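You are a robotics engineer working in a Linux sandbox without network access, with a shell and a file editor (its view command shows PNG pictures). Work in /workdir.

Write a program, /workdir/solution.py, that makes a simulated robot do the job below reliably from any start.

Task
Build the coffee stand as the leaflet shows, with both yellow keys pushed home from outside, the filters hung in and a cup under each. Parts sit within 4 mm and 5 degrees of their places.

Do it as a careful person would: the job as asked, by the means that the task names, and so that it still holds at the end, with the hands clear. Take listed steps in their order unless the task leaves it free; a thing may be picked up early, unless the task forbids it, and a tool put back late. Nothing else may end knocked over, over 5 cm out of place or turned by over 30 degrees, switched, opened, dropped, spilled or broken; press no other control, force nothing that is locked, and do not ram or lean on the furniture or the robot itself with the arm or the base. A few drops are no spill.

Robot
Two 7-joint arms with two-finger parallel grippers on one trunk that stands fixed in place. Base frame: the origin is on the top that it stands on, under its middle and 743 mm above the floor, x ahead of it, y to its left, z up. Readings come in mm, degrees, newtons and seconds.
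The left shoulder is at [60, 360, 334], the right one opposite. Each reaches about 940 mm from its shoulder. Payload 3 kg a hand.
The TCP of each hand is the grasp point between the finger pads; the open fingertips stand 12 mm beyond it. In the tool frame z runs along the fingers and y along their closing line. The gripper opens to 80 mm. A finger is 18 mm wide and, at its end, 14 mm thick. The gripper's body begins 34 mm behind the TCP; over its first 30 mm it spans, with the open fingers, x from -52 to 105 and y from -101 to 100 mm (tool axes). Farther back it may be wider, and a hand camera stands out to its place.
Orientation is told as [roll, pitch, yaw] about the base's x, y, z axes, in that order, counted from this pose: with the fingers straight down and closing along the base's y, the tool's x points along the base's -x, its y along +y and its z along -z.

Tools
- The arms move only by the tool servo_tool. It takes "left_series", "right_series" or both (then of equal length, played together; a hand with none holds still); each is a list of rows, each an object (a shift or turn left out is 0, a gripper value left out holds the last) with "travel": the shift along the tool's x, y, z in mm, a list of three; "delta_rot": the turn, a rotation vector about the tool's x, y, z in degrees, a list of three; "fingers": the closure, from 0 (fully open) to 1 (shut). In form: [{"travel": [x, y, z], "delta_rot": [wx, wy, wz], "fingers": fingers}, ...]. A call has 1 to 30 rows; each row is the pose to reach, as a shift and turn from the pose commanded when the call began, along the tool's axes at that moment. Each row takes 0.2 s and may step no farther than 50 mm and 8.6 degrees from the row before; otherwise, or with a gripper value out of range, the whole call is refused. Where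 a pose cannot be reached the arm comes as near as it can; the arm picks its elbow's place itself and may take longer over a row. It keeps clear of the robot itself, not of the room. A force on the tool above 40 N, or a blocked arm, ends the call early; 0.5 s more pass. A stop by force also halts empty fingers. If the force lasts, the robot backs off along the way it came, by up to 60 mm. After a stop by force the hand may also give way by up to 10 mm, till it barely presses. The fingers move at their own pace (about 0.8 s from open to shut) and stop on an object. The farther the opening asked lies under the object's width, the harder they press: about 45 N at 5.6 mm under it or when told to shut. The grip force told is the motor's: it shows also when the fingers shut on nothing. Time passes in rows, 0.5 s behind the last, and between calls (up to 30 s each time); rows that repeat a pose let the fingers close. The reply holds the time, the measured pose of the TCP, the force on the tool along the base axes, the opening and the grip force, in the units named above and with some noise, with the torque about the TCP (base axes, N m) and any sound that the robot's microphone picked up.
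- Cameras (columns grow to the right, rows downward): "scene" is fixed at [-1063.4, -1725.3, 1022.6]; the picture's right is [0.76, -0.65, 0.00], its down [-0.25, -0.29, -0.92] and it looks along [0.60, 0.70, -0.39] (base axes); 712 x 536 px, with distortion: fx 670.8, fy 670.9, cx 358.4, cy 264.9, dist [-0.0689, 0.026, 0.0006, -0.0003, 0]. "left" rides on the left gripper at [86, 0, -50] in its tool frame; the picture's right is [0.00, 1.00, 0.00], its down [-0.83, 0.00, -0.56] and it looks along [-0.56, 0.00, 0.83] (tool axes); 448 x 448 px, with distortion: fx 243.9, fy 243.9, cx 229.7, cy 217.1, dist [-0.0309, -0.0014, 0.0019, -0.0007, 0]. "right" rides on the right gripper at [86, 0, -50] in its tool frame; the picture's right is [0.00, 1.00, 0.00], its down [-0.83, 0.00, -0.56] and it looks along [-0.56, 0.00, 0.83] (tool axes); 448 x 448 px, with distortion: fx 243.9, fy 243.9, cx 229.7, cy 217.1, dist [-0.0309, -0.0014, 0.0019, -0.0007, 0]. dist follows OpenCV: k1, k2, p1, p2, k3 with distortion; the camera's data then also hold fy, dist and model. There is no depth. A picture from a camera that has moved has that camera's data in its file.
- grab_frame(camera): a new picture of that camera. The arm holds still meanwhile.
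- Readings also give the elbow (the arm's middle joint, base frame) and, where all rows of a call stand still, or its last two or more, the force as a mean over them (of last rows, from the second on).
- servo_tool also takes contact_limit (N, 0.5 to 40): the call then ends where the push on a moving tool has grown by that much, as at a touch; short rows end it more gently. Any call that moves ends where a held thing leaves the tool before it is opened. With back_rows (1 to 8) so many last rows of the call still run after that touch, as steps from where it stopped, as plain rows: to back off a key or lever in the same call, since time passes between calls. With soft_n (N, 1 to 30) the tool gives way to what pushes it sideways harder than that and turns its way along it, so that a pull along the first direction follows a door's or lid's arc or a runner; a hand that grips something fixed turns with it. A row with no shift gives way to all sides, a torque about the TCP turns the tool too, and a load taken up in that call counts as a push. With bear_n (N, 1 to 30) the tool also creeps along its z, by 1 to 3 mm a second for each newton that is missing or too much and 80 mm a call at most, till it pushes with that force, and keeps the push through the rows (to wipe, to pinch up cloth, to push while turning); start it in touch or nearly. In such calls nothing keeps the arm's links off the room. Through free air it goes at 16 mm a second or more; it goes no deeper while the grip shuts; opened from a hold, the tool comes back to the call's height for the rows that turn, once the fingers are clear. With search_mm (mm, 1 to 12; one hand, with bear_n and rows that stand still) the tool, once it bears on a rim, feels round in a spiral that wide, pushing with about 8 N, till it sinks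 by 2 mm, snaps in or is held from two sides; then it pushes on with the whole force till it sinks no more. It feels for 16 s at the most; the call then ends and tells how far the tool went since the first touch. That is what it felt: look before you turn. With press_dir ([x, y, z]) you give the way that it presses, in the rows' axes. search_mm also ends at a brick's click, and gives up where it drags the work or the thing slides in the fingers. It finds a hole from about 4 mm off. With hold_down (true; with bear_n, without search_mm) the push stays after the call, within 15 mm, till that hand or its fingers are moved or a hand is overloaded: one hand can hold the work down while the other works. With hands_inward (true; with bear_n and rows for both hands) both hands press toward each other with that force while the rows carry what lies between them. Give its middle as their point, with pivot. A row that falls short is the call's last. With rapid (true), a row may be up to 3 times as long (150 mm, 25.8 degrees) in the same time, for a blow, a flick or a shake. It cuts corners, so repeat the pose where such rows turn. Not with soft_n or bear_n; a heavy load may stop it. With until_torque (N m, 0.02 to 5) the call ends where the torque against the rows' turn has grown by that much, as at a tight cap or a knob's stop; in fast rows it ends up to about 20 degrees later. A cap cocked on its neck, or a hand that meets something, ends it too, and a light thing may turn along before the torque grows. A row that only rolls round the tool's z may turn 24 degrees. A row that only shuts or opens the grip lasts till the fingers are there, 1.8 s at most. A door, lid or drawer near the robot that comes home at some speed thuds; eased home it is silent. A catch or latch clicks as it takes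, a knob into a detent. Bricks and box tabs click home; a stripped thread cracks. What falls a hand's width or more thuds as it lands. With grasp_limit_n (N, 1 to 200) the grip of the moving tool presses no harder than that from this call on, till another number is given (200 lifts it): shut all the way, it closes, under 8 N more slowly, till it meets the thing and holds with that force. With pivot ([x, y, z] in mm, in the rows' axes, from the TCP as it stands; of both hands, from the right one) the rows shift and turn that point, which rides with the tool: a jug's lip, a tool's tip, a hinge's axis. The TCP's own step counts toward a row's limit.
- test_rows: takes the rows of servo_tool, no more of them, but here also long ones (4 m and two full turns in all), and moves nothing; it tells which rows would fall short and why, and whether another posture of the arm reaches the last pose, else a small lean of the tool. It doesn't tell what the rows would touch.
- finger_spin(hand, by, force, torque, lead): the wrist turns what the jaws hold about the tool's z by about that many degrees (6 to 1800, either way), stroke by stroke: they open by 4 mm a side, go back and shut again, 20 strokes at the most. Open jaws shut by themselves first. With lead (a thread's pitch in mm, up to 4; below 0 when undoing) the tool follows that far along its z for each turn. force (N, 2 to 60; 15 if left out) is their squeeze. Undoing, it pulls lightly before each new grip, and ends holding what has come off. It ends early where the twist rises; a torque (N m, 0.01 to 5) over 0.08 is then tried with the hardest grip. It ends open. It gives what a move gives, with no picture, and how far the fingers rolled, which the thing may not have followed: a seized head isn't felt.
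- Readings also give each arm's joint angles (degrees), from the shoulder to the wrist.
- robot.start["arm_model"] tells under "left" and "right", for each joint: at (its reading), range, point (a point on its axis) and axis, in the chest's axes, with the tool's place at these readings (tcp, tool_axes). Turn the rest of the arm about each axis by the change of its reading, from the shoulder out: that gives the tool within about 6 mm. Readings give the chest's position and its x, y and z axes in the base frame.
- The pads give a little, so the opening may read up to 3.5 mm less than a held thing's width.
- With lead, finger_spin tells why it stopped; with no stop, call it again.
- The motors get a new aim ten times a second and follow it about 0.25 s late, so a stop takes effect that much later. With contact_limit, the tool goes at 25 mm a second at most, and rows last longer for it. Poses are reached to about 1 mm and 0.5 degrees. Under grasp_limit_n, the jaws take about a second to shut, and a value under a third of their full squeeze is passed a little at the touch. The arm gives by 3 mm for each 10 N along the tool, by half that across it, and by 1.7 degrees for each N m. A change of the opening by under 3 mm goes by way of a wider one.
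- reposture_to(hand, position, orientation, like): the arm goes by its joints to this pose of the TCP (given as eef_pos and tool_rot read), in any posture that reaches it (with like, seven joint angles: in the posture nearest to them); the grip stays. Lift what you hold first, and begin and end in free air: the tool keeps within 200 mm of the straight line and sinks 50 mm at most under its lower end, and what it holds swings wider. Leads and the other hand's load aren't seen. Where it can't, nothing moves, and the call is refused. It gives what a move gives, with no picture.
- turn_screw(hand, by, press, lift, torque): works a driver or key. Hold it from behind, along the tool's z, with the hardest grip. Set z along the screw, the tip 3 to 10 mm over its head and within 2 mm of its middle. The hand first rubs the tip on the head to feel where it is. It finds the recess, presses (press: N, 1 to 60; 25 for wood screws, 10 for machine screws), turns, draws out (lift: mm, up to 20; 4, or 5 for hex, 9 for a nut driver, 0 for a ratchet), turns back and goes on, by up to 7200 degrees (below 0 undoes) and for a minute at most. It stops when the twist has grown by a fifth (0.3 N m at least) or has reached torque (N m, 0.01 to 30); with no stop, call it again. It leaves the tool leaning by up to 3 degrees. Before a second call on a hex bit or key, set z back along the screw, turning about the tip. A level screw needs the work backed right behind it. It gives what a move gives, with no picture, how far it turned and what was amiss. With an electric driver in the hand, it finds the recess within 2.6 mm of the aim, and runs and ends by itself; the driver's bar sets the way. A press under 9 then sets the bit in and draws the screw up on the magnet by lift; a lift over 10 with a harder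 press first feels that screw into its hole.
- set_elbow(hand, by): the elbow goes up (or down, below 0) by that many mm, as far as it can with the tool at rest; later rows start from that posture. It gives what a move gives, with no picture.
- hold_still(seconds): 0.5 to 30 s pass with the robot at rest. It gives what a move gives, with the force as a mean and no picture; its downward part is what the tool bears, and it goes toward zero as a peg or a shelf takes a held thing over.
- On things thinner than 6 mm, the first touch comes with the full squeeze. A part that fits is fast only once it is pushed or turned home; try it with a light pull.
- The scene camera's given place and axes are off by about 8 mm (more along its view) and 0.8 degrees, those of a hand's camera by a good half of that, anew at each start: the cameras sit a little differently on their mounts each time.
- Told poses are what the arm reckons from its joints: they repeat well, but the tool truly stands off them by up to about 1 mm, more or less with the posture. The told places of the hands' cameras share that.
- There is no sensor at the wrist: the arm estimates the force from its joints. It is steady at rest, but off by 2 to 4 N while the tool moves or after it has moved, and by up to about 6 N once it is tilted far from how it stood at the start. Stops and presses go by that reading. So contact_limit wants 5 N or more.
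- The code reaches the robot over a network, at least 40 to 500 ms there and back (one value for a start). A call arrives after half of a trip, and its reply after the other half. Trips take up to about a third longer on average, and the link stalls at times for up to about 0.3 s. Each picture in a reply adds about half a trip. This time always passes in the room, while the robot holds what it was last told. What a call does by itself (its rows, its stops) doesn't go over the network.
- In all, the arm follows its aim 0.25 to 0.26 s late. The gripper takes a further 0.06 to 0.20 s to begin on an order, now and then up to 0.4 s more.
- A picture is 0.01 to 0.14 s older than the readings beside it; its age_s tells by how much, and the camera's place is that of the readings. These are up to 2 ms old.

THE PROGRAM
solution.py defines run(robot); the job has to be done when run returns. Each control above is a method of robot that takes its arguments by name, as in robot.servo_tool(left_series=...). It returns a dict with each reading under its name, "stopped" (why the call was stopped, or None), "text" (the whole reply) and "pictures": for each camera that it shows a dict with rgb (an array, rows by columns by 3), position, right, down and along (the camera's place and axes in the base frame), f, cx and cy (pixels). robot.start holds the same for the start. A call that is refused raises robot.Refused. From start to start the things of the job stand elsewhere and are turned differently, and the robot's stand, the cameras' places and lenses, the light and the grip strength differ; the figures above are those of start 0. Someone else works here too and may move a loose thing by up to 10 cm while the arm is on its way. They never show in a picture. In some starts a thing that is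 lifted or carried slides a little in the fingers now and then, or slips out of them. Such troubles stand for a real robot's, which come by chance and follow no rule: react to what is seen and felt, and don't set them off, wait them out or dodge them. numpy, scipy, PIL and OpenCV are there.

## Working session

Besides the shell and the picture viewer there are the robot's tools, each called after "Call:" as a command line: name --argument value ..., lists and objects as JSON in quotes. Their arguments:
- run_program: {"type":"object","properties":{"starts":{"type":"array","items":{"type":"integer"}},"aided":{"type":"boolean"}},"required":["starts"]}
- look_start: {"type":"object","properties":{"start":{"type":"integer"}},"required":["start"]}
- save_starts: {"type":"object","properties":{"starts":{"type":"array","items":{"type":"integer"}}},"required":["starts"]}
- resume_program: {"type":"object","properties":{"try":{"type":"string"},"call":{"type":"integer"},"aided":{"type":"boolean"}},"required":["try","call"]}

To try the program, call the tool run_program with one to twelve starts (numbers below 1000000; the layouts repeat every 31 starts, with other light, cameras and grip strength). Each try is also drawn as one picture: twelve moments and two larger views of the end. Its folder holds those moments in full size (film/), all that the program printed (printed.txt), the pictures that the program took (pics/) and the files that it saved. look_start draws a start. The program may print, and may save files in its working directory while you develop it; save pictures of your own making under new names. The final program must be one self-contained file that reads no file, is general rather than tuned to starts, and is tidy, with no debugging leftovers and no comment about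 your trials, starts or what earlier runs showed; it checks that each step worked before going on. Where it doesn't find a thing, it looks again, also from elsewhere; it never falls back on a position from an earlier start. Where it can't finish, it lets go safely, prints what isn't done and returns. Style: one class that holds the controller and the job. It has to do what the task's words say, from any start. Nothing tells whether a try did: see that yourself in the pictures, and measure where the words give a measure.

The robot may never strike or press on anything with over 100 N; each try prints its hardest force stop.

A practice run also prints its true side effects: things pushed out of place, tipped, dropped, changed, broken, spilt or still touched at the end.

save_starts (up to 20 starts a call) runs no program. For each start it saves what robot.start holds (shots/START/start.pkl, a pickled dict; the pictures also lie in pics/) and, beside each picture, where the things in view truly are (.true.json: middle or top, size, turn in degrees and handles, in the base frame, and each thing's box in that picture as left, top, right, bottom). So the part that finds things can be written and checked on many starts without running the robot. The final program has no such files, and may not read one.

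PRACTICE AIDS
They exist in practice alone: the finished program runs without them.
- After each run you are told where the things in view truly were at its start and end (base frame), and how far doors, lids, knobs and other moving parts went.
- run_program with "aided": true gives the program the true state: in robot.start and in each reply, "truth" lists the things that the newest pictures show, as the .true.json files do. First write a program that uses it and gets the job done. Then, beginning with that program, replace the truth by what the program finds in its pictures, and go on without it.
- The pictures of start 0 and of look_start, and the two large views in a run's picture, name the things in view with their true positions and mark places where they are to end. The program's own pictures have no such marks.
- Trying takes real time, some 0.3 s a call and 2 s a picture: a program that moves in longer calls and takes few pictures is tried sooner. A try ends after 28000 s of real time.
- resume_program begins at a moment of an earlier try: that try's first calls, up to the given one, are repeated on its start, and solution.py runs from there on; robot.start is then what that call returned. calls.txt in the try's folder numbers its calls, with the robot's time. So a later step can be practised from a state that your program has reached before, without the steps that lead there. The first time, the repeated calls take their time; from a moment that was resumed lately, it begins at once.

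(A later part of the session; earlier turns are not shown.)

```bash
cd /workdir && cat src/30_fit.py src/40_find.py
```

```text
    # ------------------------------------------------------------------------- pictures

    def tool(self, hand):
        return pose(self.state[hand + '_eef_pos']) @ turn('xyz', *self.state[hand + '_tool_rot']) @ DOWN

    def make_view(self, hand, picture):
        rgb = np.ascontiguousarray(picture['rgb'])
        shade = cv2.cvtColor(rgb.astype(np.float32), cv2.COLOR_RGB2YCrCb) * np.float32([1, 2.5, 2.5])
        shade *= 100 / max(float(np.median(shade[:280, :, 0])), 30)
        return Record(hand=hand, tool=self.tool(hand), opening=self.state[hand + '_opening'], rgb=rgb,
                      shade=cv2.GaussianBlur(shade, (0, 0), 0.6), wobble=np.zeros(6), free=None, colours=None,
                      focal=np.array([picture['f'], picture.get('fy', picture['f'])]),
                      centre=np.array([picture['cx'], picture['cy']]),
                      lens=np.array(picture.get('dist', np.zeros(5)), float))

    def camera(self, view):
        return view.tool @ self.mount[view.hand] @ twist(view.wobble)

    @staticmethod
    def pixels(view, local):
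        """Where points, given in the camera's frame, show in the picture."""
        x, y = np.clip(local[:, :2] / np.maximum(local[:, 2:], 1), -2, 2).T
        k1, k2, p1, p2, k3 = view.lens
        square = x * x + y * y
        scale = 1 + square * (k1 + square * (k2 + square * k3))
        bent = np.c_[x * scale + 2 * p1 * x * y + p2 * (square + 2 * x * x),
                     y * scale + 2 * p2 * x * y + p1 * (square + 2 * y * y)]
        return np.where(local[:, 2:] > 1, bent * view.focal + view.centre, -1e4)

    def project(self, view, points):
        return self.pixels(view, carry(inverse(self.camera(view)), points))

    def rays(self, view, pixels):
        matrix = np.r_[np.c_[np.diag(view.focal), view.centre], [[0, 0, 1]]]
        flat = cv2.undistortPoints(np.array(pixels, float).reshape(-1, 1, 2), matrix, view.lens)[:, 0]
        return unit(np.c_[flat, np.ones(len(flat))]) @ self.camera(view)[:3, :3].T

    @staticmethod
    def sample(image, pixels):
        """The picture's values at pixels of any array shape."""
        flat = pixels.reshape(-1, 2).astype(np.float32)
        grid = np.resize(flat, (len(flat) // 1024 + 1, 1024, 2))
        values = cv2.remap(image, grid, None, cv2.INTER_LINEAR)
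        return values.reshape(-1, *image.shape[2:])[:len(flat)].reshape(*pixels.shape[:-1], *image.shape[2:])

    def in_picture(self, view, pixels):
        """Which pixels lie within the picture and clear of the gripper."""
        if view.free is None:
            view.free = np.zeros(view.rgb.shape[:2], np.uint8)
            view.free[4:-4, 4:-4] = 1
            body, _, _, _, *fingers = hand_solids(view.opening)
            pieces = [corners(box((-20, y, -50), (20, y + 30, -33))) for y in range(-105, 105, 30)]
            pieces += [np.r_[corners(a), corners(b)] for a, b in zip(fingers, fingers[1:])
                       if a.frame[1, 3] * b.frame[1, 3] > 0]
            for piece in pieces:
                spots = self.pixels(view, carry(inverse(self.mount[view.hand]), piece))
                hull = cv2.convexHull(spots.round().astype(np.int32))
                cv2.fillConvexPoly(view.free, hull, 0)
                cv2.polylines(view.free, [hull], True, 0, 9)
        column, row = np.clip(pixels.round().astype(int), 0, np.array(view.free.shape[::-1]) - 1).T
        return view.free[row, column] > 0

    def in_sight(self, view, points, things):
        """Which points are neither out of the picture nor behind one of the things."""
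        seen = self.in_picture(view, self.project(view, points))
        rays = self.camera(view)[:3, 3] - points[seen]
        steps = np.r_[1.5, 3, 5, 7, np.arange(10, 60, 4), np.arange(60, 330, 7)]
        within = steps < np.linalg.norm(rays, axis=1)[:, None] - 10
        probes = points[seen][:, None] + unit(rays)[:, None] * steps[:, None]
        hit = np.zeros(within.shape, bool)
        limit = np.broadcast_to(np.where(steps < 10, -0.4, np.where(steps < 60, 0.0, 1.5)), within.shape)
        hit[within] = distance_to(things, probes[within], 2.0) < limit[within]
        seen[seen] = ~hit.any(1)
        return seen

    # -------------------------------------------------------------- fitting shapes to edges

    def visible_edges(self, thing, view, others):
        """A thing's edge points and directions, in its own frame, a few pixels apart in a view."""
        eye = carry(inverse(thing.pose), self.camera(view)[:3, 3])
        points, directions = outline(SHAPES[thing.kind], eye)
        spacing = 0.5 * view.focal[0] / np.linalg.norm(points - eye, axis=1)
        apart = 5 if thing.kind in ('base', 'board', 'rack', 'leaflet') else 3
        keep = np.diff(np.cumsum(spacing) // apart, prepend=0) > 0
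        points, directions = points[keep], directions[keep]
        lengthwise = np.abs((unit(points - eye) * directions).sum(1)) > 0.93
        seen = self.in_sight(view, carry(thing.pose, points), [thing] + others) & ~lengthwise
        return points[seen], directions[seen]

    def edge_profiles(self, view, local, directions, reach):
        """The picture's slope across each modelled edge, and how a shift in space moves that edge."""
        spots = self.pixels(view, local)
        along = unit(self.pixels(view, local + 0.5 * directions) - spots)
        across = along[:, ::-1] * [1, -1]
        steps = np.arange(-reach - 1, reach + 1.01, 0.5)
        grid = (spots[:, None, None] + steps[:, None, None] * across[:, None, None]
                + np.array([-1.2, 0, 1.2])[:, None] * along[:, None, None])
        profile = self.sample(view.shade, grid).mean(2)
        gradient = np.c_[across, -(across * local[:, :2]).sum(1) / local[:, 2]] * view.focal[0] / local[:, 2:]
        return np.linalg.norm(profile[:, 2:] - profile[:, :-2], axis=2), gradient

    def match_edges(self, view, local, directions, reach):
        """How far across each modelled edge the picture's edge lies, with weight and gradient."""
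        slope, gradient = self.edge_profiles(view, local, directions, reach)
        before, middle, after = slope[:, :-2], slope[:, 1:-1], slope[:, 2:]
        steps = np.arange(-reach, reach + 0.01, 0.5)
        peaks = (middle >= after) & (middle > before)
        best = np.arange(len(local)), np.argmax(peaks * middle * np.exp(-0.5 * (steps / reach) ** 2), 1)
        bend = np.maximum(2 * middle[best] - before[best] - after[best], 1e-6)
        error = np.where(peaks[best], steps[best[1]] + 0.25 * (after[best] - before[best]) / bend, 0)
        return error, peaks[best] * ramp(middle[best], 2, 10), gradient

    def pivot(self, thing):
        """The frame in which a thing's freedom is told: the tool that holds it, else its middle."""
        holder = self.holder(thing)
        return self.tool(holder) if holder else pose(carry(thing.pose, SHAPES[thing.kind].points.mean(0)))

    def holder(self, thing):
        return next((hand for hand in HANDS if self.held[hand] is thing), None)

    @staticmethod
    def leverage(pivot, camera, local, gradient):
        """How shifts and turns in the pivot's frame move edges that are given in a camera's frame."""
        between = inverse(pivot) @ camera
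        push = gradient @ between[:3, :3].T
        return np.c_[push, np.cross(carry(between, local), push)]

    def snap(self, thing, views, freedom, spread):
        """Tries many small moves of a thing, some `spread` mm wide, and makes the one that fits best."""
        body, pivot, reach, profiles, rows = SHAPES[thing.kind], self.pivot(thing), 14, [], []
        for view in views:
            points, directions = self.visible_edges(thing, view, self.besides(thing))
            if len(points):
                camera = self.camera(view)
                seen_at = inverse(camera) @ thing.pose
                local = carry(seen_at, points)
                slope, gradient = self.edge_profiles(view, local, directions @ seen_at[:3, :3].T, reach)
                peaks = (slope[:, 1:-1] >= slope[:, 2:]) & (slope[:, 1:-1] > slope[:, :-2])
                profiles.append(peaks * ramp(slope[:, 1:-1], 2, 16))
                rows.append(self.leverage(pivot, camera, local, gradient))
        if not rows:
            return
        profiles, rows = np.vstack(profiles).astype(np.float32), np.vstack(rows)
        scale = freedom * np.repeat([1, 1 / np.linalg.norm(body.points.std(0))], 3)
        chance, best = np.random.default_rng(0), np.zeros((1, 6))
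        for share, blur in ((0.6, 2.5), (0.35, 2), (0.2, 1.5), (0.1, 1.5), (0.05, 1.5)):
            smooth = cv2.GaussianBlur(profiles, (13, 1), blur)
            smooth[:, [0, -1]] = 0
            steps = np.r_[best, best[chance.integers(len(best), size=600)]
                          + chance.normal(0, share * spread, (600, 6)) * scale]
            columns = np.clip(2 * (steps @ rows.T + reach) + 0.5, 0, 4 * reach).astype(int)
            best = steps[np.argsort(-smooth[np.arange(len(rows)), columns].sum(1))[:8]]
        thing.pose = pivot @ twist(best[0]) @ inverse(pivot) @ thing.pose

    def refit(self, thing, views, freedom, spread=8):
        """Finds a thing's exact pose from a rough one."""
        self.snap(thing, views, freedom, spread)
        self.snap(thing, views, freedom, spread / 2)
        self.fit([thing], views, freedom, (2, 2, 2))

    def besides(self, *things):
        return [other for other in self.things if all(other is not thing for thing in things)]

    def fit(self, things, views, freedom=FLAT, reaches=(6, 4, 3, 2, 2), joined=False, calibrate=False):
        """Moves the things till their edges lie on those in the views, and rates the result.

        `freedom` tells, from 0 to 1, how free each shift and turn is; `joined` things move as one.
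        With `calibrate`, the cameras' mounts are fitted too, with the finger pads as marks on the tool.
        """
        count = len(things)
        total = 6 * (count + 2 + len(views))
        stiffness = np.r_[np.tile(np.repeat([0.02, 5.0], 3) / (freedom + 1e-6) ** 2, count),
                          np.tile([0.01] * 3 + [1e4] * 3 if calibrate else [1e12] * 6, 2),
                          np.tile([3.0] * 3 + [4e5] * 3 if len(views) > 1 else [1e12] * 6, len(views))]
        slots = [0] * count if joined else list(range(count))
        pivots, gone = [self.pivot(things[slot]) for slot in slots], np.zeros(total)
        for stage, reach in enumerate(reaches):
            if stage % 3 == 0:
                edges = {(i, k): self.visible_edges(thing, view, self.besides(thing))
                         for i, view in enumerate(views) for k, thing in enumerate(things)}
            normal, pull, tally = np.diag(stiffness), -stiffness * gone, np.zeros((count, 2))
            for i, view in enumerate(views):
                camera = self.camera(view)
                mount_at = 6 * (count + HANDS.index(view.hand)) + np.arange(6)
                targets = [(k, inverse(camera) @ thing.pose, *edges[i, k]) for k, thing in enumerate(things)]
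                if calibrate:
                    targets.append((None, inverse(self.mount[view.hand]), *pad_edges(view.opening)[:2]))
                for k, seen_at, points, directions in targets:
                    if not len(points):
                        continue
                    local = carry(seen_at, points)
                    error, strength, gradient = self.match_edges(view, local, directions @ seen_at[:3, :3].T, reach)
                    weight = strength / (1 + (error / (0.15 + reach / 4)) ** 2)
                    rows, at = -np.c_[gradient, np.cross(local, gradient)], mount_at
                    if k is not None:
                        rows = np.c_[rows, rows, self.leverage(pivots[k], camera, local, gradient)]
                        at = np.r_[at, 6 * (count + 2 + i) + np.arange(6), 6 * slots[k] + np.arange(6)]
                        tally[k] += (strength * (np.abs(error) < np.maximum(1, 220 / local[:, 2]))).sum(), len(error)
                    normal[np.ix_(at, at)] += rows.T @ (rows * weight[:, None])
                    pull[at] += rows.T @ (weight * error)
            steps = np.linalg.solve(normal, pull).reshape(-1, 6)
            gone += steps.ravel()
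            for thing, pivot, step, (matched, seen) in zip(things, pivots, steps[slots], tally):
                thing.pose = pivot @ twist(step) @ inverse(pivot) @ thing.pose
                thing.match, thing.seen = matched / (seen + 15), seen
            for hand, step in zip(HANDS, steps[count:]):
                self.mount[hand] = self.mount[hand] @ twist(step * calibrate)
            for view, step in zip(views, steps[count + 2:]):
                view.wobble = view.wobble + step
        for view in views:
            view.wobble = np.zeros(6)

    def find_pads(self, hand, views):
        """Sets a camera's place on its hand from where the finger pads show."""
        dark = np.log(np.median([cv2.GaussianBlur(v.rgb.max(2), (0, 0), 1) for v in views], axis=0) + 5)
        points, _, away = pad_edges(views[0].opening)
        outside, inside = (carry(inverse(MOUNT), points + s * away) for s in (1.2, -1.2))
        offset = np.zeros(3)
        for spread, step in (((16, 16, 26), 2.0), ((2, 2, 4), 0.5)):
            grid = np.array(list(itertools.product(*[np.arange(-s, s + 0.1, step) for s in spread]))) + offset
            off, on = (self.sample(dark.astype(np.float32), self.pixels(
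                views[0], (side - grid[:, None]).reshape(-1, 3))).reshape(len(grid), -1)
                for side in (outside, inside))
            offset = grid[np.argmax(np.clip(off - on, -0.5, 0.5).mean(1))]
        self.mount[hand] = MOUNT @ pose(offset)


    # ------------------------------------------------------------------ finding the things

    @staticmethod
    def tint(view):
        """Each pixel's redness, blueness and brightness, as logarithms."""
        logs = np.log(cv2.GaussianBlur(view.rgb.astype(np.float32), (0, 0), 1) + 4)
        return np.dstack([logs[..., 0] - logs[..., 1], logs[..., 2] - logs[..., 1], logs[..., 1]])

    def learn_table(self, hand, views):
        """Notes how the table looks to a camera, which tells the camera's colour cast."""
        top = lattice(np.arange(130, 560, 10), np.arange(-650, 400, 10), [0])
        spots = [self.project(view, top) for view in views]
        self.table_tint[hand] = np.median(np.vstack(
            [self.sample(self.tint(v), s[self.in_picture(v, s)]) for v, s in zip(views, spots)]), axis=0)

    def colour(self, view, name):
        """How much each pixel has the named colour, from 0 to 1."""
        if view.colours is None:
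            red, blue, light = np.moveaxis(self.tint(view) - self.table_tint[view.hand], 2, 0)
            glare = ramp(view.rgb[..., :2].min(2).astype(np.float32), 215, 245)
            yellow = ramp(-blue + 0.25 * glare, 0.35, 0.5) * ramp(red + 0.15 * glare, -0.1, -0.02)
            wood = ramp(red + 0.6 * blue, 0.06, 0.16)
            view.colours = dict(
< truncated lines 251-313 >
...oints))
        for view, patch in zip(views, patches):
            pixels = self.project(view, points)
            seen, value = self.in_picture(view, pixels), self.sample(patch, pixels)
            support, doubt = support + seen * value, doubt + seen * (1 - value)
        within = np.all([(points[:, i] > low) & (points[:, i] < high) for i, (low, high) in enumerate(area)], axis=0)
        score = np.where(within & (support > 1.25), support - 0.25 * doubt, -np.inf).reshape(len(rays), -1)
        eyes, ways = np.array(rays).transpose(1, 0, 2)
        across = np.eye(3) - ways[:, :, None] * ways[:, None]
        places = []
        while len(places) < 7 and score.max() > -1:
            ray, step = np.unravel_index(np.argmax(score), score.shape)
            place = points[ray * len(heights) + step]
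            for reach in (12, 6, 4, 4):
                misses = (across @ (eyes - place)[..., None])[..., 0]
                weight = 1 / (1 + (np.linalg.norm(misses, axis=1) / reach) ** 4)
                place = place + np.linalg.solve(np.tensordot(weight, across, 1) + 0.01 * np.eye(3), weight @ misses)
            score[ray], score[np.linalg.norm(misses, axis=1) < 14] = -np.inf, -np.inf
            if all(np.linalg.norm(place - other) > 15 for other in places):
                places.append(place)
        return places

    def colour_rating(self, name, poses, inside, outside, views):
        """How well each pose puts some points on a colour and others off it."""
        poses = np.array(poses)
        points = np.r_[inside, outside] @ poses[:, :3, :3].transpose(0, 2, 1) + poses[:, None, :3, 3]
        share = self.colour_at(name, points.reshape(-1, 3), views, 0)[0].reshape(len(poses), -1)
        return share[:, :len(inside)].mean(1) - share[:, len(inside):].mean(1)

    def edge_rating(self, kind, poses, views):
        """How well each pose puts a shape's edges near edges in the views."""
        ratings = np.zeros(len(poses))
        for view, (i, placed) in itertools.product(views, enumerate(poses)):
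            seen_at = inverse(self.camera(view)) @ placed
            points, directions = (each[::8] for each in outline(SHAPES[kind], inverse(seen_at)[:3, 3]))
            local = carry(seen_at, points)
            seen = self.in_picture(view, self.pixels(view, local))
            if seen.any():
                error, strength, _ = self.match_edges(view, local[seen], directions[seen] @ seen_at[:3, :3].T, 3)
                ratings[i] += (strength * np.exp(-(error / 2) ** 2) - 0.25).sum()
        return ratings

    def clue(self, kind, view):
        """Two pictures: where a view shows a kind's colour, and which of its pixels can tell."""
        telling = self.in_picture(view, lattice(*map(np.arange, view.rgb.shape[:2]))[:, ::-1]).reshape(view.rgb.shape[:2])
        telling = telling.astype(np.uint8)
        for thing in (t for t in self.things if t.kind in ALIKE[kind]):
            local = carry(inverse(self.camera(view)), points_of(thing))
            if (local[:, 2] > 20).any():
                hull = cv2.convexHull(self.pixels(view, local[local[:, 2] > 20]).round().astype(np.int32))
                cv2.fillConvexPoly(telling, hull, 0)
        colour = self.colour(view, LOOKS[kind].mark)
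        return cv2.GaussianBlur(np.dstack([colour * telling, telling]).astype(np.float32), (0, 0), 1.5)

    def stray_guesses(self, kind, views, area):
        """Yields, place by place, the likely poses of a thing that may have fallen anyhow."""
        body, clues, chance = SHAPES[kind], [self.clue(kind, view) for view in views], np.random.default_rng(0)
        size, middle = np.linalg.norm(body.high - body.low), (body.low + body.high) / 2
        inside, outside = colour_probes(kind)

        def share(points, chosen):
            total = sum(self.sample(clues[i], self.project(views[i], points.reshape(-1, 3))) for i in chosen)
            return (total[:, 0] / (total[:, 1] + 0.7)).reshape(points.shape[:-1])

        def rate(poses, chosen):
            points = self.spread(poses @ pose(-middle), np.r_[inside, outside])[..., :3]
            shares = share(points, chosen)
            return (shares[:, :len(inside)].mean(1) - shares[:, len(inside):].mean(1)
                    - 0.3 * ramp(points[:, :len(inside), 2].min(1), -1, -15))

        def varied(poses, spread, lean):
            steps = chance.normal(0, 1, (len(poses), 6)) * spread * np.r_[1, 1, 1, np.array([lean, lean, 1]) * 3 / size]
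            poses = poses.copy()
            poses[:, :3, 3] += steps[:, :3]
            poses[:, :3, :3] = Rotation.from_rotvec(steps[:, 3:]).as_matrix() @ poses[:, :3, :3]
            return poses

        cells = lattice(*[np.arange(low, high, 8) for low, high in area], np.r_[6:110:8, 206:250:8])
        support = share(cells, range(len(views))) - 0.15 * ramp(cells[:, 2], 30, 200)
        cells, support = cells[support > 0.3], support[support > 0.3]
        fellows = distance_to([t for t in self.things if t.kind in (*ALIKE[kind], 'trunk')], cells, 9)
        borne = (fellows > 8) & ((cells[:, 2] < 60) | (distance_to(self.found(), cells, size) < size / 3))
        cells, support = cells[borne], support[borne]
        for _ in range(4):
            if not len(cells):
                return
            place = cells[np.argmax(support)]
            around = np.linalg.norm(cells - place, axis=1) < size / 2
            near = self.best_views(place, views)
            chosen, lean = [i for i, view in enumerate(views) if any(view is v for v in near)], float(size > 200)
            seeds = chance.choice(cells[around], 3000, p=support[around] ** 4 / (support[around] ** 4).sum())
            cells, support = cells[~around], support[~around]
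            spins = Rotation.from_rotvec(np.outer(chance.uniform(0, 7, 3000), UP)).as_matrix()
            spins = spins @ chance.choice([way.pose[:3, :3] for way in LYING[kind]], 3000)
            spins[:int(1500 * lean)] = Rotation.random(3000, chance).as_matrix()[:int(1500 * lean)]
            poses = np.tile(np.eye(4), (3000, 1, 1))
            poses[:, :3, :3], poses[:, :3, 3] = spins, seeds + (spins @ (middle - chance.choice(inside, 3000))[..., None])[..., 0]
            poses = poses[np.argsort(-rate(poses, chosen))[:80]]
            for spread in (10, 7, 5, 3, 2, 1):
                brood = np.concatenate([poses[None], varied(np.tile(poses, (20, 1, 1)), spread * size ** 0.5 / 10, lean).reshape(20, -1, 4, 4)])
                ratings = rate(brood.reshape(-1, 4, 4), chosen).reshape(21, -1)
                poses, ratings = brood[ratings.argmax(0), np.arange(len(poses))], ratings.max(0)
            poses = [p @ pose(-middle) for p in poses[ratings > max(0.75 * ratings.max(), 0.1)]]
            yield near, self.best_guesses(kind, poses, near, 6)

    def best_guesses(self, kind, poses, views, count):
        """Those of the poses whose edges fit the views best, and that differ from each other."""
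        guesses = []
        for i in np.argsort(-self.edge_rating(kind, poses, views)):
            if len(guesses) < count and all(np.any(np.greater(gap(poses[i], other), (20, 15))) for other in guesses):
                guesses.append(poses[i])
        return guesses

    def filter_guesses(self, place, views):
        """Poses of a filter whose grip is at a green spot."""
        inside, outside = lattice(np.arange(-21, 22, 7), [-4.5, 4.5], [-4.5, 4.5]), lattice([-33, 33], [0], [0])
        poses = [pose(place) @ turn('yz', rise, yaw) for rise in range(-80, 81, 16) for yaw in range(0, 180, 12)]
        chance = np.random.default_rng(0)
        for spread in (6, 4, 2, 1, 0):
            ratings = self.colour_rating('green', poses, inside, outside, views)
            grip = poses[np.argmax(ratings)]
            poses = [grip] + [grip @ twist(step) for step in chance.normal(0, spread, (150, 6)) * [1.5, .6, .6, 0, .04, .04]]
        if ratings.max() < 0.3:
            return []
        poses = [grip @ turn('xz', roll, end) @ shift(-np.mean(GRIP_X), 0, -GRIP_Z)
                 for end in (0, 180) for roll in range(0, 360, 10)]
        poses = [p for p in poses if carry(p, np.r_[ring(0, 40, 3), [(0, 0, -85)]])[:, 2].min() > -18
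                 and (p[2, 2] > -0.5 or p[2, 3] < 60)]
        return self.best_guesses('filter', poses, views, 3)

    def best_views(self, point, views, count=5):
        """The views that show a point from nearest and steepest."""
        seeing = [v for v in views if self.in_picture(v, self.project(v, point[None]))[0]]
        offsets = [self.camera(v)[:3, 3] - point for v in seeing]
        return [seeing[i] for i in np.argsort([o @ o / max(o[2], 1) for o in offsets])[:count]]

    def guesses(self, kind, views, area):
        """Yields, for each place where such a thing may lie as usual, the views of it and its likely poses."""
        if kind == 'filter':
            for place in self.spots('green', views, area):
                near = self.best_views(place, views)
                yield near, self.filter_guesses(place, near)
        for guess in self.flat_guesses(kind, views, area) if LOOKS[kind].top else ():
            near, poses = self.best_views(self.middle(part(kind, guess)), views), [guess]
            if kind == 'upright':
                poses.append(guess @ shift(228) @ turn('z', 180))
            elif kind == 'leaflet':
                poses.append(guess @ shift(200) @ turn('z', 180))
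            elif kind == 'cup':
                cup = part(kind, guess)
                self.snap(cup, near, FLAT * (np.arange(6) < 3), 8)
                poses = self.handle_guesses(cup, near)
            yield near, poses

    def handle_guesses(self, cup, views):
        return self.best_guesses('cup', [cup.pose @ turn('z', yaw) for yaw in range(0, 360, 8)], views, 2)

    @staticmethod
    def middle(thing):
        body = SHAPES[thing.kind]
        return carry(thing.pose, (body.low + body.high) / 2)

    def overlaps(self, thing, others, share=0.2):
        """Whether a thing would stand inside one of the others, or is one of them seen again."""
        edges = carry(thing.pose, SHAPES[thing.kind].points[::6])
        edges += 2 * unit(self.middle(thing) - edges) - [0, 0, 1]
        return ((distance_to(others, edges, 5) < -0.5).mean() > share or edges[:, 2].min() < -15
                or any(np.linalg.norm(self.middle(t) - self.middle(thing)) < 18
                       for t in others if t.kind == thing.kind))

    def flattened(self, thing):
        """The nearest pose in which a thing lies flat on the table or on another thing."""
        way = max(LYING[thing.kind], key=lambda way: way.pose[2, :3] @ thing.pose[2, :3])
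        spin = Rotation.align_vectors(UP, thing.pose[:3, :3] @ way.pose[2, :3])[0].as_matrix()
        placed = pose(self.middle(thing), spin) @ pose(-self.middle(thing)) @ thing.pose
        under = np.r_[self.middle(thing)[None], (points_of(thing)[::9] + self.middle(thing)) / 2] * [1, 1, 0]
        levels = [level for level in LEVELS
                  if not level or distance_to(self.besides(thing), under + (level - 1) * UP, 1).min() < 0]
        placed[2, 3] = min(way.pose[2, 3] + np.array(levels), key=lambda z: abs(z - placed[2, 3]))
        return placed

    def locate(self, thing, views, spread=8):
        """Fits a thing to the views. One that can fall is taken to lie flat unless it clearly leans."""
        if thing.kind not in ALIKE:
            return self.refit(thing, views, LOOKS[thing.kind].freedom, spread)
        if thing.kind in ('upright', 'board') and thing.pose[2, 2] < 0:     # both its faces are alike
            thing.pose = thing.pose @ shift(z=14 * (thing.kind == 'board')) @ turn('x', 180)
        flat, leaning = part(thing.kind, self.flattened(thing)), part(thing.kind, thing.pose)
        known, self.things = self.things, self.besides(thing)
        self.refit(flat, views, FLAT, spread)
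        if flat.match < 0.7:
            self.refit(leaning, views, FREE, spread)
            again = part(thing.kind, self.flattened(leaning))
            self.refit(again, views, FLAT, spread / 2)
            flat = max(flat, again, key=merit)
        best = leaning if leaning.match > flat.match + 0.12 and merit(leaning) > merit(flat) else flat
        self.things, thing.pose, thing.match, thing.seen = known, best.pose, best.match, best.seen

    def credible(self, thing, views):
        """Whether a fitted thing matches the views, has its colour, and rests on something."""
        if thing.kind not in ALIKE or thing.match < LOOKS[thing.kind].least:
            return thing.match >= LOOKS[thing.kind].least
        points = points_of(thing)
        air = min(points[:, 2].min(), distance_to(self.besides(thing), points, 9).min())
        return air < 7 and self.has_colour(thing, views)

    def has_colour(self, thing, views):
        points = carry(thing.pose, colour_probes(thing.kind)[0])
        return self.colour_at(LOOKS[thing.kind].mark, points, views, 0)[0].mean() > 0.2

    def detect(self, kind, views, wanted, area=TABLE, fallen=False):
        """Up to so many things of a kind that the views show and that aren't known yet, best first."""
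        found, guesses = [], itertools.islice(self.guesses(kind, views, area), 4 if fallen else None)
        if kind in ALIKE and (fallen or kind == 'key'):
            guesses = itertools.chain(guesses, self.stray_guesses(kind, views, area))
        for near, poses in guesses:
            tries = [part(kind, p) for p in poses]
            tries = [t for t in tries if not self.overlaps(t, self.things + [f for f in found if plain(f)], 0.5)]
            for thing in tries:
                self.locate(thing, near)
            if self.chatty: print('   ', kind, [(self.middle(t).round(), t.pose[2, :3].round(1), round(heading(t.pose)), round(float(t.match), 2), int(t.seen)) for t in tries])  #DEV
            tries = [t for t in tries if self.credible(t, near) and not self.overlaps(t, self.things)]
            ranked, found = sorted(found + sorted(tries, key=merit)[-1:], key=lambda t: -(merit(t) if fallen else t.match)), []
            for thing in ranked:
                found += [] if self.overlaps(thing, found) else [thing]
            if sum(map(plain, found)) >= wanted:
                break
        return found[:wanted]

    def found(self):
        return [thing for thing in self.things if thing.kind in LOOKS]

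    def missing(self, kind):
        return LOOKS[kind].count - sum(thing.kind == kind for thing in self.things)

    def calibrate(self, views):
        """Fits the cameras' mounts to the finger pads and to the largest things."""
        for hand in HANDS:
            own = [view for view in views if view.hand == hand]
            self.find_pads(hand, own)
            self.learn_table(hand, own)
        for kind in ('base', 'board', 'rack'):
            self.things += self.detect(kind, views, 1)
        self.fit(self.found(), views, reaches=(6, 4, 3, 2, 2, 2), calibrate=True)
```

```bash
cd /workdir && cat src/50_arm.py; cat build.py devhook.py lg.sh t23.py t22.py; cat dry.py
```

```text
    # ------------------------------------------------------------- the arms' reach and room

    def arm_model(self, hand):
        model = self.state['arm_model'][hand]
        chest = pose(self.state['chest position'], np.transpose(self.state['chest axes']))
        axes = unit(np.array(model['axis']) @ chest[:3, :3].T)
        tool = chest @ pose(model['tcp'], Rotation.from_matrix(np.transpose(model['tool_axes'])).as_matrix())
        limits = np.radians(model['range']).T
        limits[1, 3] -= np.radians(5)       # folded farther, the arm is too near to itself
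        return Record(at=np.radians(model['at']), limits=limits, tool=tool, axes=axes,
                      points=carry(chest, model['point']), cross=np.cross(np.eye(3), axes[:, None]))

    def joints(self, hand):
        return np.radians(self.state[hand + '_joint angles'])

    def forward(self, hand, angles):
        """For each row of joint angles: the tool's pose, and each joint's place and axis."""
        arm, angles = self.arms[hand], np.atleast_2d(angles)
        spin, origin, points, axes = np.tile(np.eye(3), (len(angles), 1, 1)), 0, [], []
        for change, point, axis, cross in zip((angles - arm.at).T[..., None, None], arm.points, arm.axes, arm.cross):
            points.append(spin @ point + origin)
            axes.append(spin @ axis)
            spin = spin @ (np.eye(3) + np.sin(change) * cross + (1 - np.cos(change)) * (cross @ cross))
            origin = points[-1] - spin @ point
        tools = np.tile(np.eye(4), (len(angles), 1, 1))
        tools[:, :3, :3], tools[:, :3, 3] = spin @ arm.tool[:3, :3], spin @ arm.tool[:3, 3] + origin
        return tools, np.stack(points, 1), np.stack(axes, 1)

    def solve(self, hand, targets, angles, pull=0.15, rounds=45):
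        """Joint angles for the targets, sought from the given ones, and which targets they reach."""
        low, high = self.arms[hand].limits + np.radians([[4], [-4]])
        for remaining in range(rounds, 0, -1):
            tools, points, axes = self.forward(hand, angles)
            spin = Rotation.from_matrix(targets[:, :3, :3] @ tools[:, :3, :3].transpose(0, 2, 1)).as_rotvec()
            error = np.c_[(targets - tools)[:, :3, 3] / 300, spin][..., None]
            columns = np.concatenate([np.cross(axes, tools[:, None, :3, 3] - points) / 300, axes], 2)
            rows = columns.transpose(0, 2, 1)
            away = np.maximum(low + 0.4 - angles, 0) - np.maximum(angles - high + 0.4, 0)
            drift = (pull * (remaining > 6) * ((REST - angles) * EASE + 4 * away))[..., None]
            step = (drift + columns @ np.linalg.solve(rows @ columns + 1e-3 * np.eye(6), error - rows @ drift))[..., 0]
            angles = np.clip(angles + step / np.maximum(np.abs(step).max(1, keepdims=True) / 0.4, 1), low, high)
        return angles, np.linalg.norm(error, axis=(1, 2)) < 0.002

    def strain(self, hand, angles):
        """How awkward postures are: far from rest, near the joints' ends, or stretched out."""
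        low, high = self.arms[hand].limits
        room = np.minimum(angles - low, high - angles)
        return ((EASE * (angles - REST) ** 2).sum(-1) / 4 + 2 * (ramp(room, 0.4, 0) ** 2).sum(-1)
                + 3 * ramp(angles[..., 3], 0.95, 0.45))

    def postures(self, hand, targets):
        """For each target a few ways to reach it, the easiest first, and how awkward each is."""
        targets, shoulder = np.array(targets), self.arms[hand].points[0]
        angles = np.tile(POSTURE_SEEDS, (len(targets), 1, 1))
        x, y, _ = (targets[:, :3, 3] - 150 * targets[:, :3, 2] - shoulder).T
        angles[..., 0] += self.arms[hand].axes[0, 2] * np.arctan2(y, x)[:, None]
        tried = np.hypot(x, y)[:, None] < np.where(POSTURE_SEEDS[:, 3] > REST[3], 340, 960)
        costs = np.full(tried.shape, np.inf)
        if tried.any():
            angles[tried], reached = self.solve(hand, targets[tried.nonzero()[0]], angles[tried])
            costs[tried] = np.where(reached, self.strain(hand, angles[tried]), np.inf)
        order = np.argsort(costs, axis=1)
        return np.take_along_axis(angles, order[..., None], 1), np.take_along_axis(costs, order, 1)

    def arm_balls(self, hand, angles):
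        """For each posture: the tool's pose, and balls (x, y, z, radius) that cover the arm."""
        tools, points, axes = self.forward(hand, angles)
        shoulder, upper, elbow, wrist = (points[:, i] for i in (1, 2, 3, 4))
        lower = elbow + (wrist - elbow) - axes[:, 4] * ((wrist - elbow) * axes[:, 4]).sum(1, keepdims=True)
        balls = [(shoulder + s * 60 * axes[:, 1], 68) for s in SIDES]
        balls += [(shoulder + t * (upper - shoulder), 64) for t in (0.3, 0.5, 0.7, 0.9)]
        balls += [(elbow + s * 50 * axes[:, 3], 66) for s in SIDES]
        balls += [(lower + t * (wrist - lower), 60) for t in (0.1, 0.3, 0.45)]
        inward = axes[:, 5] * (-1 if hand == 'left' else 1)     # the forearm passes on this side of the wrist
        balls += [(lower + t * (wrist - lower) + 75 * inward, 42) for t in (0.55, 0.7, 0.85)]
        balls += [(wrist + d * inward, 57) for d in (-20, 30, 78)]
        return tools, np.stack([np.c_[centre, np.full(len(centre), radius)] for centre, radius in balls], 1)

    def whole_arm(self, hand, angles):
        """Balls that cover an arm with its hand in one posture."""
        tools, balls = self.arm_balls(hand, angles)
        cover = np.array([(0, -65, -65, 60), (0, 0, -65, 60), (0, 65, -65, 60), (90, 0, -70, 35), (0, 0, -10, 55),
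                          (-25, 25, -140, 65), (0, 0, -200, 55), (0, 0, -255, 50)])
        return np.r_[balls[0], np.c_[carry(tools[0], cover[:, :3]), cover[:, 3]]]

    @staticmethod
    def room(balls, things, reach=40, floor=0):
        """For each row of balls, the least gap between them and the things or the table."""
        points, radii = balls[..., :3].reshape(-1, 3), balls[..., 3].ravel()
        gaps = np.minimum(distance_to(things, points, radii + reach), points[:, 2] - floor) - radii
        return gaps.reshape(len(balls), -1).min(1)

    @staticmethod
    def spread(poses, balls):
        """The balls of a body, once for each of its poses."""
        poses = np.array(poses)
        points = balls[:, :3] @ poses[:, :3, :3].transpose(0, 2, 1) + poses[:, None, :3, 3]
        radii = balls[:, 3] if balls.shape[1] > 3 else np.zeros(len(balls))
        return np.concatenate([points, np.broadcast_to(radii[:, None], (*points.shape[:2], 1))], 2)

    def arm_room(self, hand, angles, things, other=None):
        """For each posture, the least gap between the arm and the things, the robot or the table."""
        tools, balls = self.arm_balls(hand, angles)
        partner = HANDS[hand == 'left']
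        other = self.whole_arm(partner, self.joints(partner) if other is None else other)
        outer = np.concatenate([balls[:, 8:], self.spread(tools, hand_balls(80)[::12])], 1)

        def gaps(first, second):
            apart = np.linalg.norm(first[:, :, None, :3] - second[:, None, :, :3], axis=3)
            return (apart - first[:, :, None, 3] - second[:, None, :, 3]).min((1, 2))
        return np.min([self.room(balls[:, 6:], things), gaps(np.concatenate([balls, outer], 1), other[None]) - 25,
                       gaps(outer[:, 6:], balls[:, :5]) - 5, self.room(outer, self.all('trunk'), 60, -100) - 22], axis=0)

    def path_room(self, hand, start, end, opening):
        """The room along a turn of the joints, evenly, from one posture to another."""
        angles = np.linspace(start, end, int(np.abs(end - start).max() / 0.035) + 2)
        tools, held = self.forward(hand, angles)[0], self.held[hand]
        things = self.besides(held)
        rooms = [self.arm_room(hand, angles, things), self.room(self.spread(tools, hand_balls(opening)), things)]
        if held:
            load = self.spread(tools @ held.in_hand, load_points(held.kind))
            upper = self.arm_balls(hand, angles)[1][:, :8]
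            apart = np.linalg.norm(load[:, ::7, None, :3] - upper[:, None, :, :3], axis=3) - upper[:, None, :, 3]
            rooms += [self.room(load, things), apart.min((1, 2))]
        return np.min(rooms, axis=0), tools[:, :3, 3]

    def route(self, hand, start, goal, opening, margin, roundabout=False):
        """Postures that lead from one to another with a margin of room, or None."""
        ends = [self.path_room(hand, q, q, opening) for q in (start, goal)]
        low, high = self.arms[hand].limits + [[0.12], [-0.12]]

        def clear(first, second):
            rooms, places = self.path_room(hand, first, second, opening)
            needs = [room[0] - 2 + 0.12 * np.linalg.norm(places - place[0], axis=1) for room, place in ends]
            return (rooms >= np.minimum(np.min(needs, axis=0), margin)).all() and places[:, 2].max() < 750

        def sprout(angles, attempt):
            if attempt < 8 or self.chance.random() < 0.4:
                offset = (0, 0, (70, 140, 220, 320)[attempt // 2]) if attempt < 8 else self.chance.normal((0, 0, 90), 80)
                target = moved(self.forward(hand, angles)[0][0], offset)
                return self.solve(hand, target[None], angles[None], pull=0.05, rounds=12)[0][0]
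            aloft = start + self.chance.random(7) * (goal - start) + self.chance.normal(0, 0.35, 7)
            aloft[[1, 3]] = self.chance.normal((-0.2, 1.7), 0.3)
            return angles + self.chance.uniform(0.2, 1) * (aloft - angles)

        def shortened(way):
            farthest = next(i for i in range(len(way) - 1, 0, -1) if i == 1 or clear(way[0], way[i]))
            return [way[farthest]] + (shortened(way[farthest:]) if farthest < len(way) - 1 else [])

        if not roundabout and clear(start, goal):
            return [goal]
        trees = ([[start]], [[goal]])
        for attempt in range(8 * roundabout, 300):
            growing, facing = trees[attempt % 2], trees[1 - attempt % 2]
            branch = growing[0 if attempt < 8 else self.chance.integers(len(growing))]
            tip = np.clip(sprout(branch[-1], attempt), low, high)
            if clear(branch[-1], tip):
                growing.append(branch + [tip])
                for other in sorted(facing, key=lambda way: np.linalg.norm((way[-1] - tip)[:6]))[:3]:
                    if clear(tip, other[-1]):
                        way = (growing[-1] + other[::-1])[::1 if attempt % 2 == 0 else -1]
                        return way[1:] if roundabout else shortened(way)
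        return None
import glob,sys,re
def source(dev=True,skip=()):
    t=''.join(open(f).read() for f in sorted(glob.glob('/workdir/src/*.py')) if not any(s in f for s in skip))
    if not dev: t=''.join(l for l in t.splitlines(True) if not l.rstrip().endswith('#DEV'))
    return t
if __name__=='__main__':
    mode=sys.argv[1] if len(sys.argv)>1 else 'dev'
    t=source(mode!='final')
    if mode!='final':
        t+='\n\n'+open('/workdir/devhook.py').read()
        if mode!='dev': t+='\n\n'+open(mode).read()
    compile(t,'solution.py','exec'); open('/workdir/solution.py','w').write(t)
# ---- dev only
import sys, time, pickle, os, traceback, json, warnings
np.set_printoptions(precision=1, suppress=True, linewidth=200)
class Dev(CoffeeStand):
    def __init__(self, robot):
        self.logf = open('log.txt', 'w'); self.t0 = time.time(); self.ncall = 0; self.truth = robot.start.get('truth')
        if robot.start.get('t', 1) > 0.01:
            d, c = [l.split() for l in open('/workdir/resume.txt') if l.split()[0].split('start')[1].split('_')[0] == str(start_no())][-1]
            vars(self).update(pickle.load(open('/workdir/runs/%s/ck%s.pkl' % (d, c), 'rb')))
            self.robot = robot; self.resumed = True; self.state = dict(self.state, **robot.start)
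        else:
            self.resumed = False
            super().__init__(robot)
    def checkpoint(self):
        d = {k: v for k, v in vars(self).items() if k not in ('robot', 'logf', 't0', 'resumed')}
        d['state'] = {k: v for k, v in self.state.items() if k != 'pictures'}
        pickle.dump(d, open('ck%d.pkl' % self.ncall, 'wb')); self.log('CHECKPOINT', self.ncall)
    def log(self, *a):
        print('[%d %.0fs r%.0f]' % (self.ncall, self.state['t'], time.time() - self.t0), *[round(float(x), 2) if isinstance(x, float) else x for x in a], file=self.logf, flush=True)
    def note(self, *a):
        self.log(*a)
        if a[0] in ('set', 'seek', 'sits') and self.truth:
            key = dict(filter='cloth', board='board', base='base').get(a[1], a[1])
            self.log('    truth', [(t['centre'], t['yaw'], t.get('tilt')) for t in self.truth if key in t['name']], [(t['centre'], t['yaw']) for t in self.truth if 'base' in t['name']], 'mine', [(self.middle(t).round(1).tolist(), round(heading(t.pose))) for t in self.all(a[1])])
    def act(self, control, **k):
        self.ncall += 1
        h = k.get('hand') or ('left' if 'left_series' in k else 'right')
        try:
            r = super().act(control, **k)
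        except self.robot.Refused as e:
            self.log(' ', control, h, 'REFUSED', e); raise
        s = self.state
        extra = ' '.join('%s=%s' % (a[:6], b) for a, b in k.items() if a not in ('hand', 'left_series', 'right_series', 'position', 'orientation', 'like', 'press_dir'))
        if control == 'reposture_to': extra = 'dq=%.0f' % np.abs(np.array(k['like']) - s[h + '_joint angles']).max()
        snd = [l for l in s['text'].splitlines() if 'sound' in l.lower() or 'heard' in l.lower() or 'micro' in l.lower()]
        self.log(' ', control[:5], h[0], extra, np.array(s[h + '_eef_pos']), 'F', np.array(s[h + '_contact_force']), 'op', s[h + '_opening'], ('TOUCH' if 'as much as was asked' in (r or '') else (r or '')[:110]), *snd)
        odd = [l for l in s['text'].splitlines() if not l.startswith(('t:', 'left', 'right', 'chest', 'stopped'))]
        if odd: self.log('     TEXT', ' | '.join(odd)[:400])
        return r
    def look(self, hand):
        self.ncall += 1
        r = self.robot.grab_frame(camera=hand); self.truth = r.get('truth')
        shot = dict(cam=hand, pic=r['pictures'][hand], st={k: v for k, v in self.state.items() if k != 'pictures'}, truth=r.get('truth'), call=self.ncall,
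                    things=[Record(**vars(t)) for t in self.things], mount=dict(self.mount), tint=dict(self.table_tint), held={h: next((i for i, t in enumerate(self.things) if t is self.held[h]), None) for h in HANDS})
        pickle.dump(shot, open('shot%03d.pkl' % self.ncall, 'wb'))
        self.log('  look', hand[0])
        return self.make_view(hand, r['pictures'][hand])
    def load_world(self, n):
        self.things, self.mount, self.table_tint, self.top = pickle.load(open('/workdir/sv/full%d.pkl' % n, 'rb'))
        self.things = [part(t.kind, t.pose) for t in self.things]
def start_no():
    return int(os.getcwd().split('start')[-1].split('_')[0])
def run(robot):
    job = Dev(robot)
    pickle.dump({k: v for k, v in robot.start.items() if k != 'pictures'}, open('start.pkl', 'wb'))
    try:
        main(job)
    except (Exception, SystemExit):
        job.log(traceback.format_exc()); print(traceback.format_exc()[-400:])
def main(job):
    job.build()
# bash lg.sh RUN [from to] : digest of a log; with from/to all lines of those calls
f=runs/$1/log.txt
if [ -n "$2" ]; then awk -v a=$2 -v b=$3 '{n=substr($1,2)+0} n>=a&&n<=b' $f | sed 's/ r[0-9]*\]/]/; s/stopped in row.*TOUCH.*/TOUCH/' | cut -c1-${4:-170}
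else grep -E "MOVE|SETBACK|seek|!!|replan|look around|Error|stock" $f | sed 's/ r[0-9]*\]/]/' | cut -c1-130; fi
"""t23.py RUN kind call.. : detect a kind in those shots"""
from shots import *
def views(run,calls):
    S=[shot(run,c) for c in calls]; job=S[0][0]
    return job,[s[1] for s in S],[t for s in S for t in s[2]['truth'] or []]
if __name__=='__main__':
    run,kind=sys.argv[1:3]; job,V,T=views(run,map(int,sys.argv[3:])); job.chatty=True
    lost=[t for t in job.all(kind) if not t.sure] or [t for t in job.all(kind) if not t.seat]
    c=job.middle(lost[0]); job.things=job.besides(lost[0]); t0=time.time()
    f=job.detect(kind,V,1,[(x-190,x+190) for x in c[:2]]); job.things+=f
    print('%.1fs'%(time.time()-t0),c,[(job.middle(t),t.pose[2,:3],t.match) for t in f],{(tuple(t['centre']),t['yaw'],t['tilt']) for t in T if KIND[t['name']]==kind})
    if f: c=job.middle(f[0])
    mont([overlay(job,v,f,3,(c,70)) for v in V],'v/m.png',3)
from shots import *
import __main__
class U(pickle.Unpickler):
    def find_class(s,m,n): return super().find_class(m,n)
def ck(run,c):
    job=CoffeeStand.__new__(CoffeeStand); vars(job).update(pickle.load(open(f'runs/{run}/ck{c}.pkl','rb'))); return job
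if __name__=='__main__':
    job=ck('015_start12',480)
    for t in job.things: t.sure=True
    k=[t for t in job.all('key') if not t.seat][0]; k.pose=shift(342.1,153.8,0)@turn('z',-88)@shift(-7)
    m=job.part_move('key'); print(m.hand,np.degrees(m.taking()),np.degrees(m.setting)); print(np.degrees(job.arms['left'].limits))
    job.held['left']=k;k.in_hand=inverse(m.grasp.pose)
    w=job.route('left',m.taking(),m.setting,16,25)
    for q in w: print(np.degrees(q),job.forward('left',q)[0][0,:3,3],job.arm_room('left',q[None],job.besides(k)))
from dev import *
import plan2d,warnings
warnings.simplefilter('ignore')
class Dry(CoffeeStand):
    def setq(s,h,q):
        T=s.forward(h,q)[0][0]; s.state=dict(s.state); s.state[h+'_joint angles']=np.degrees(q); s.state[h+'_eef_pos']=T[:3,3]
        s.state[h+'_tool_rot']=Rotation.from_matrix((T@DOWN)[:3,:3]).as_euler('xyz',degrees=True)
    def dump(s,tag,*x):
        pickle.dump(({k:v for k,v in vars(s).items() if k!='robot'},x),open(f'v/st_{s.no}_{tag}.pkl','wb'))
    def travel(s,h,q):
        if np.abs(s.joints(h)-q).max()<0.03: return
        w=s.route(h,s.joints(h),q,s.opening(h),25) or s.o.append("~") or s.route(h,s.joints(h),q,s.opening(h),10)
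        if w is None: s.o.append('!!NOROUTE%d'%s.n); s.dump('route%d'%s.n,h,q)
        s.setq(h,q)
    def set_fingers(s,h,o,**k): s.state=dict(s.state); s.state[h+'_opening']=o
    def sl(s,h,T): s.setq(h,s.solve(h,T[None],s.joints(h)[None],pull=0,rounds=15)[0][0])
    def perform(s,m):
        h=m.hand; t=m.thing
        if m.goal is None:
            s.go(h,m.taking(),m.grasp.opening); t.checked=True; s.o.append('p'+h[0]); return
        s.go(h,m.taking(),m.grasp.opening); T=t.pose@m.grasp.pose; s.sl(h,moved(T,m.way[-1])); s.held[h]=t; t.in_hand=inverse(m.grasp.pose); s.set_fingers(h,m.grasp.width)
        if t.kind=='base': s.site=None
        else: s.go(h,m.setting)
        s.held[h]=None; s.set_fingers(h,m.grasp.opening)
        if t.kind=='rack' and s.rack_home is None: s.rack_home=t.pose
        a=T; b=m.goal.pose@m.grasp.pose
        s.o.append('%s%s%s%.0f/%.0f'%(t.kind[0].upper() if m.goal.final else t.kind[:2], '^' if m.goal.place is not None and not m.goal.final else ':',h[0],np.degrees(np.arccos(min(1,-a[2,2]))),np.degrees(np.arccos(min(1,-b[2,2])))))
        t.pose=m.goal.after; t.seat=m.goal if m.goal.place is not None else None; t.shifts+=t.seat is None
        s.sl(h,b@shift(z=-HOVER)); s.n+=1
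def restore(f):
    d,x=pickle.load(open(f,'rb')); job=Dry.__new__(Dry); vars(job).update(d); return job,x
def dry(n):
    job,V,T=mk(n); job.__class__=Dry; job.o=[]; job.n=0; job.no=n; t0=time.time()
    job.things,job.mount,job.table_tint,job.top=pickle.load(open(f'sv/full{n}.pkl','rb')); job.things=[part(t.kind,t.pose) for t in job.things]
    for h in HANDS: job.setq(h,PARKED)
    ims=[plan2d.draw(job.things,str(n),.45)]; fails=0
    while job.n<30:
        try:
            if not job.advance(): break
        except Setback as e:
            job.o.append('!!'+str(e).replace('no way to put a ','').replace(' in its place','')[:12]); job.dump('stuck'); fails+=1
            if fails>1: break
    if not all(k.checked for k in job.all('key')): job.o.append('!!pinch')
    r=job.all('rack')[0]
    if job.rack_home is not None and gap(r.pose,job.rack_home)[0]>40: job.o.append('!!RACK')
    ims.append(plan2d.draw(job.things,str(n),.45))
    cv2.imwrite(f'v/dry{n}.png',np.hstack(ims))
    print(n,'%ds'%(time.time()-t0),job.n,job.stand()[:2,3].round(),*job.o,flush=True)
if __name__=='__main__':
    for a in sys.argv[1:]: dry(int(a))
```

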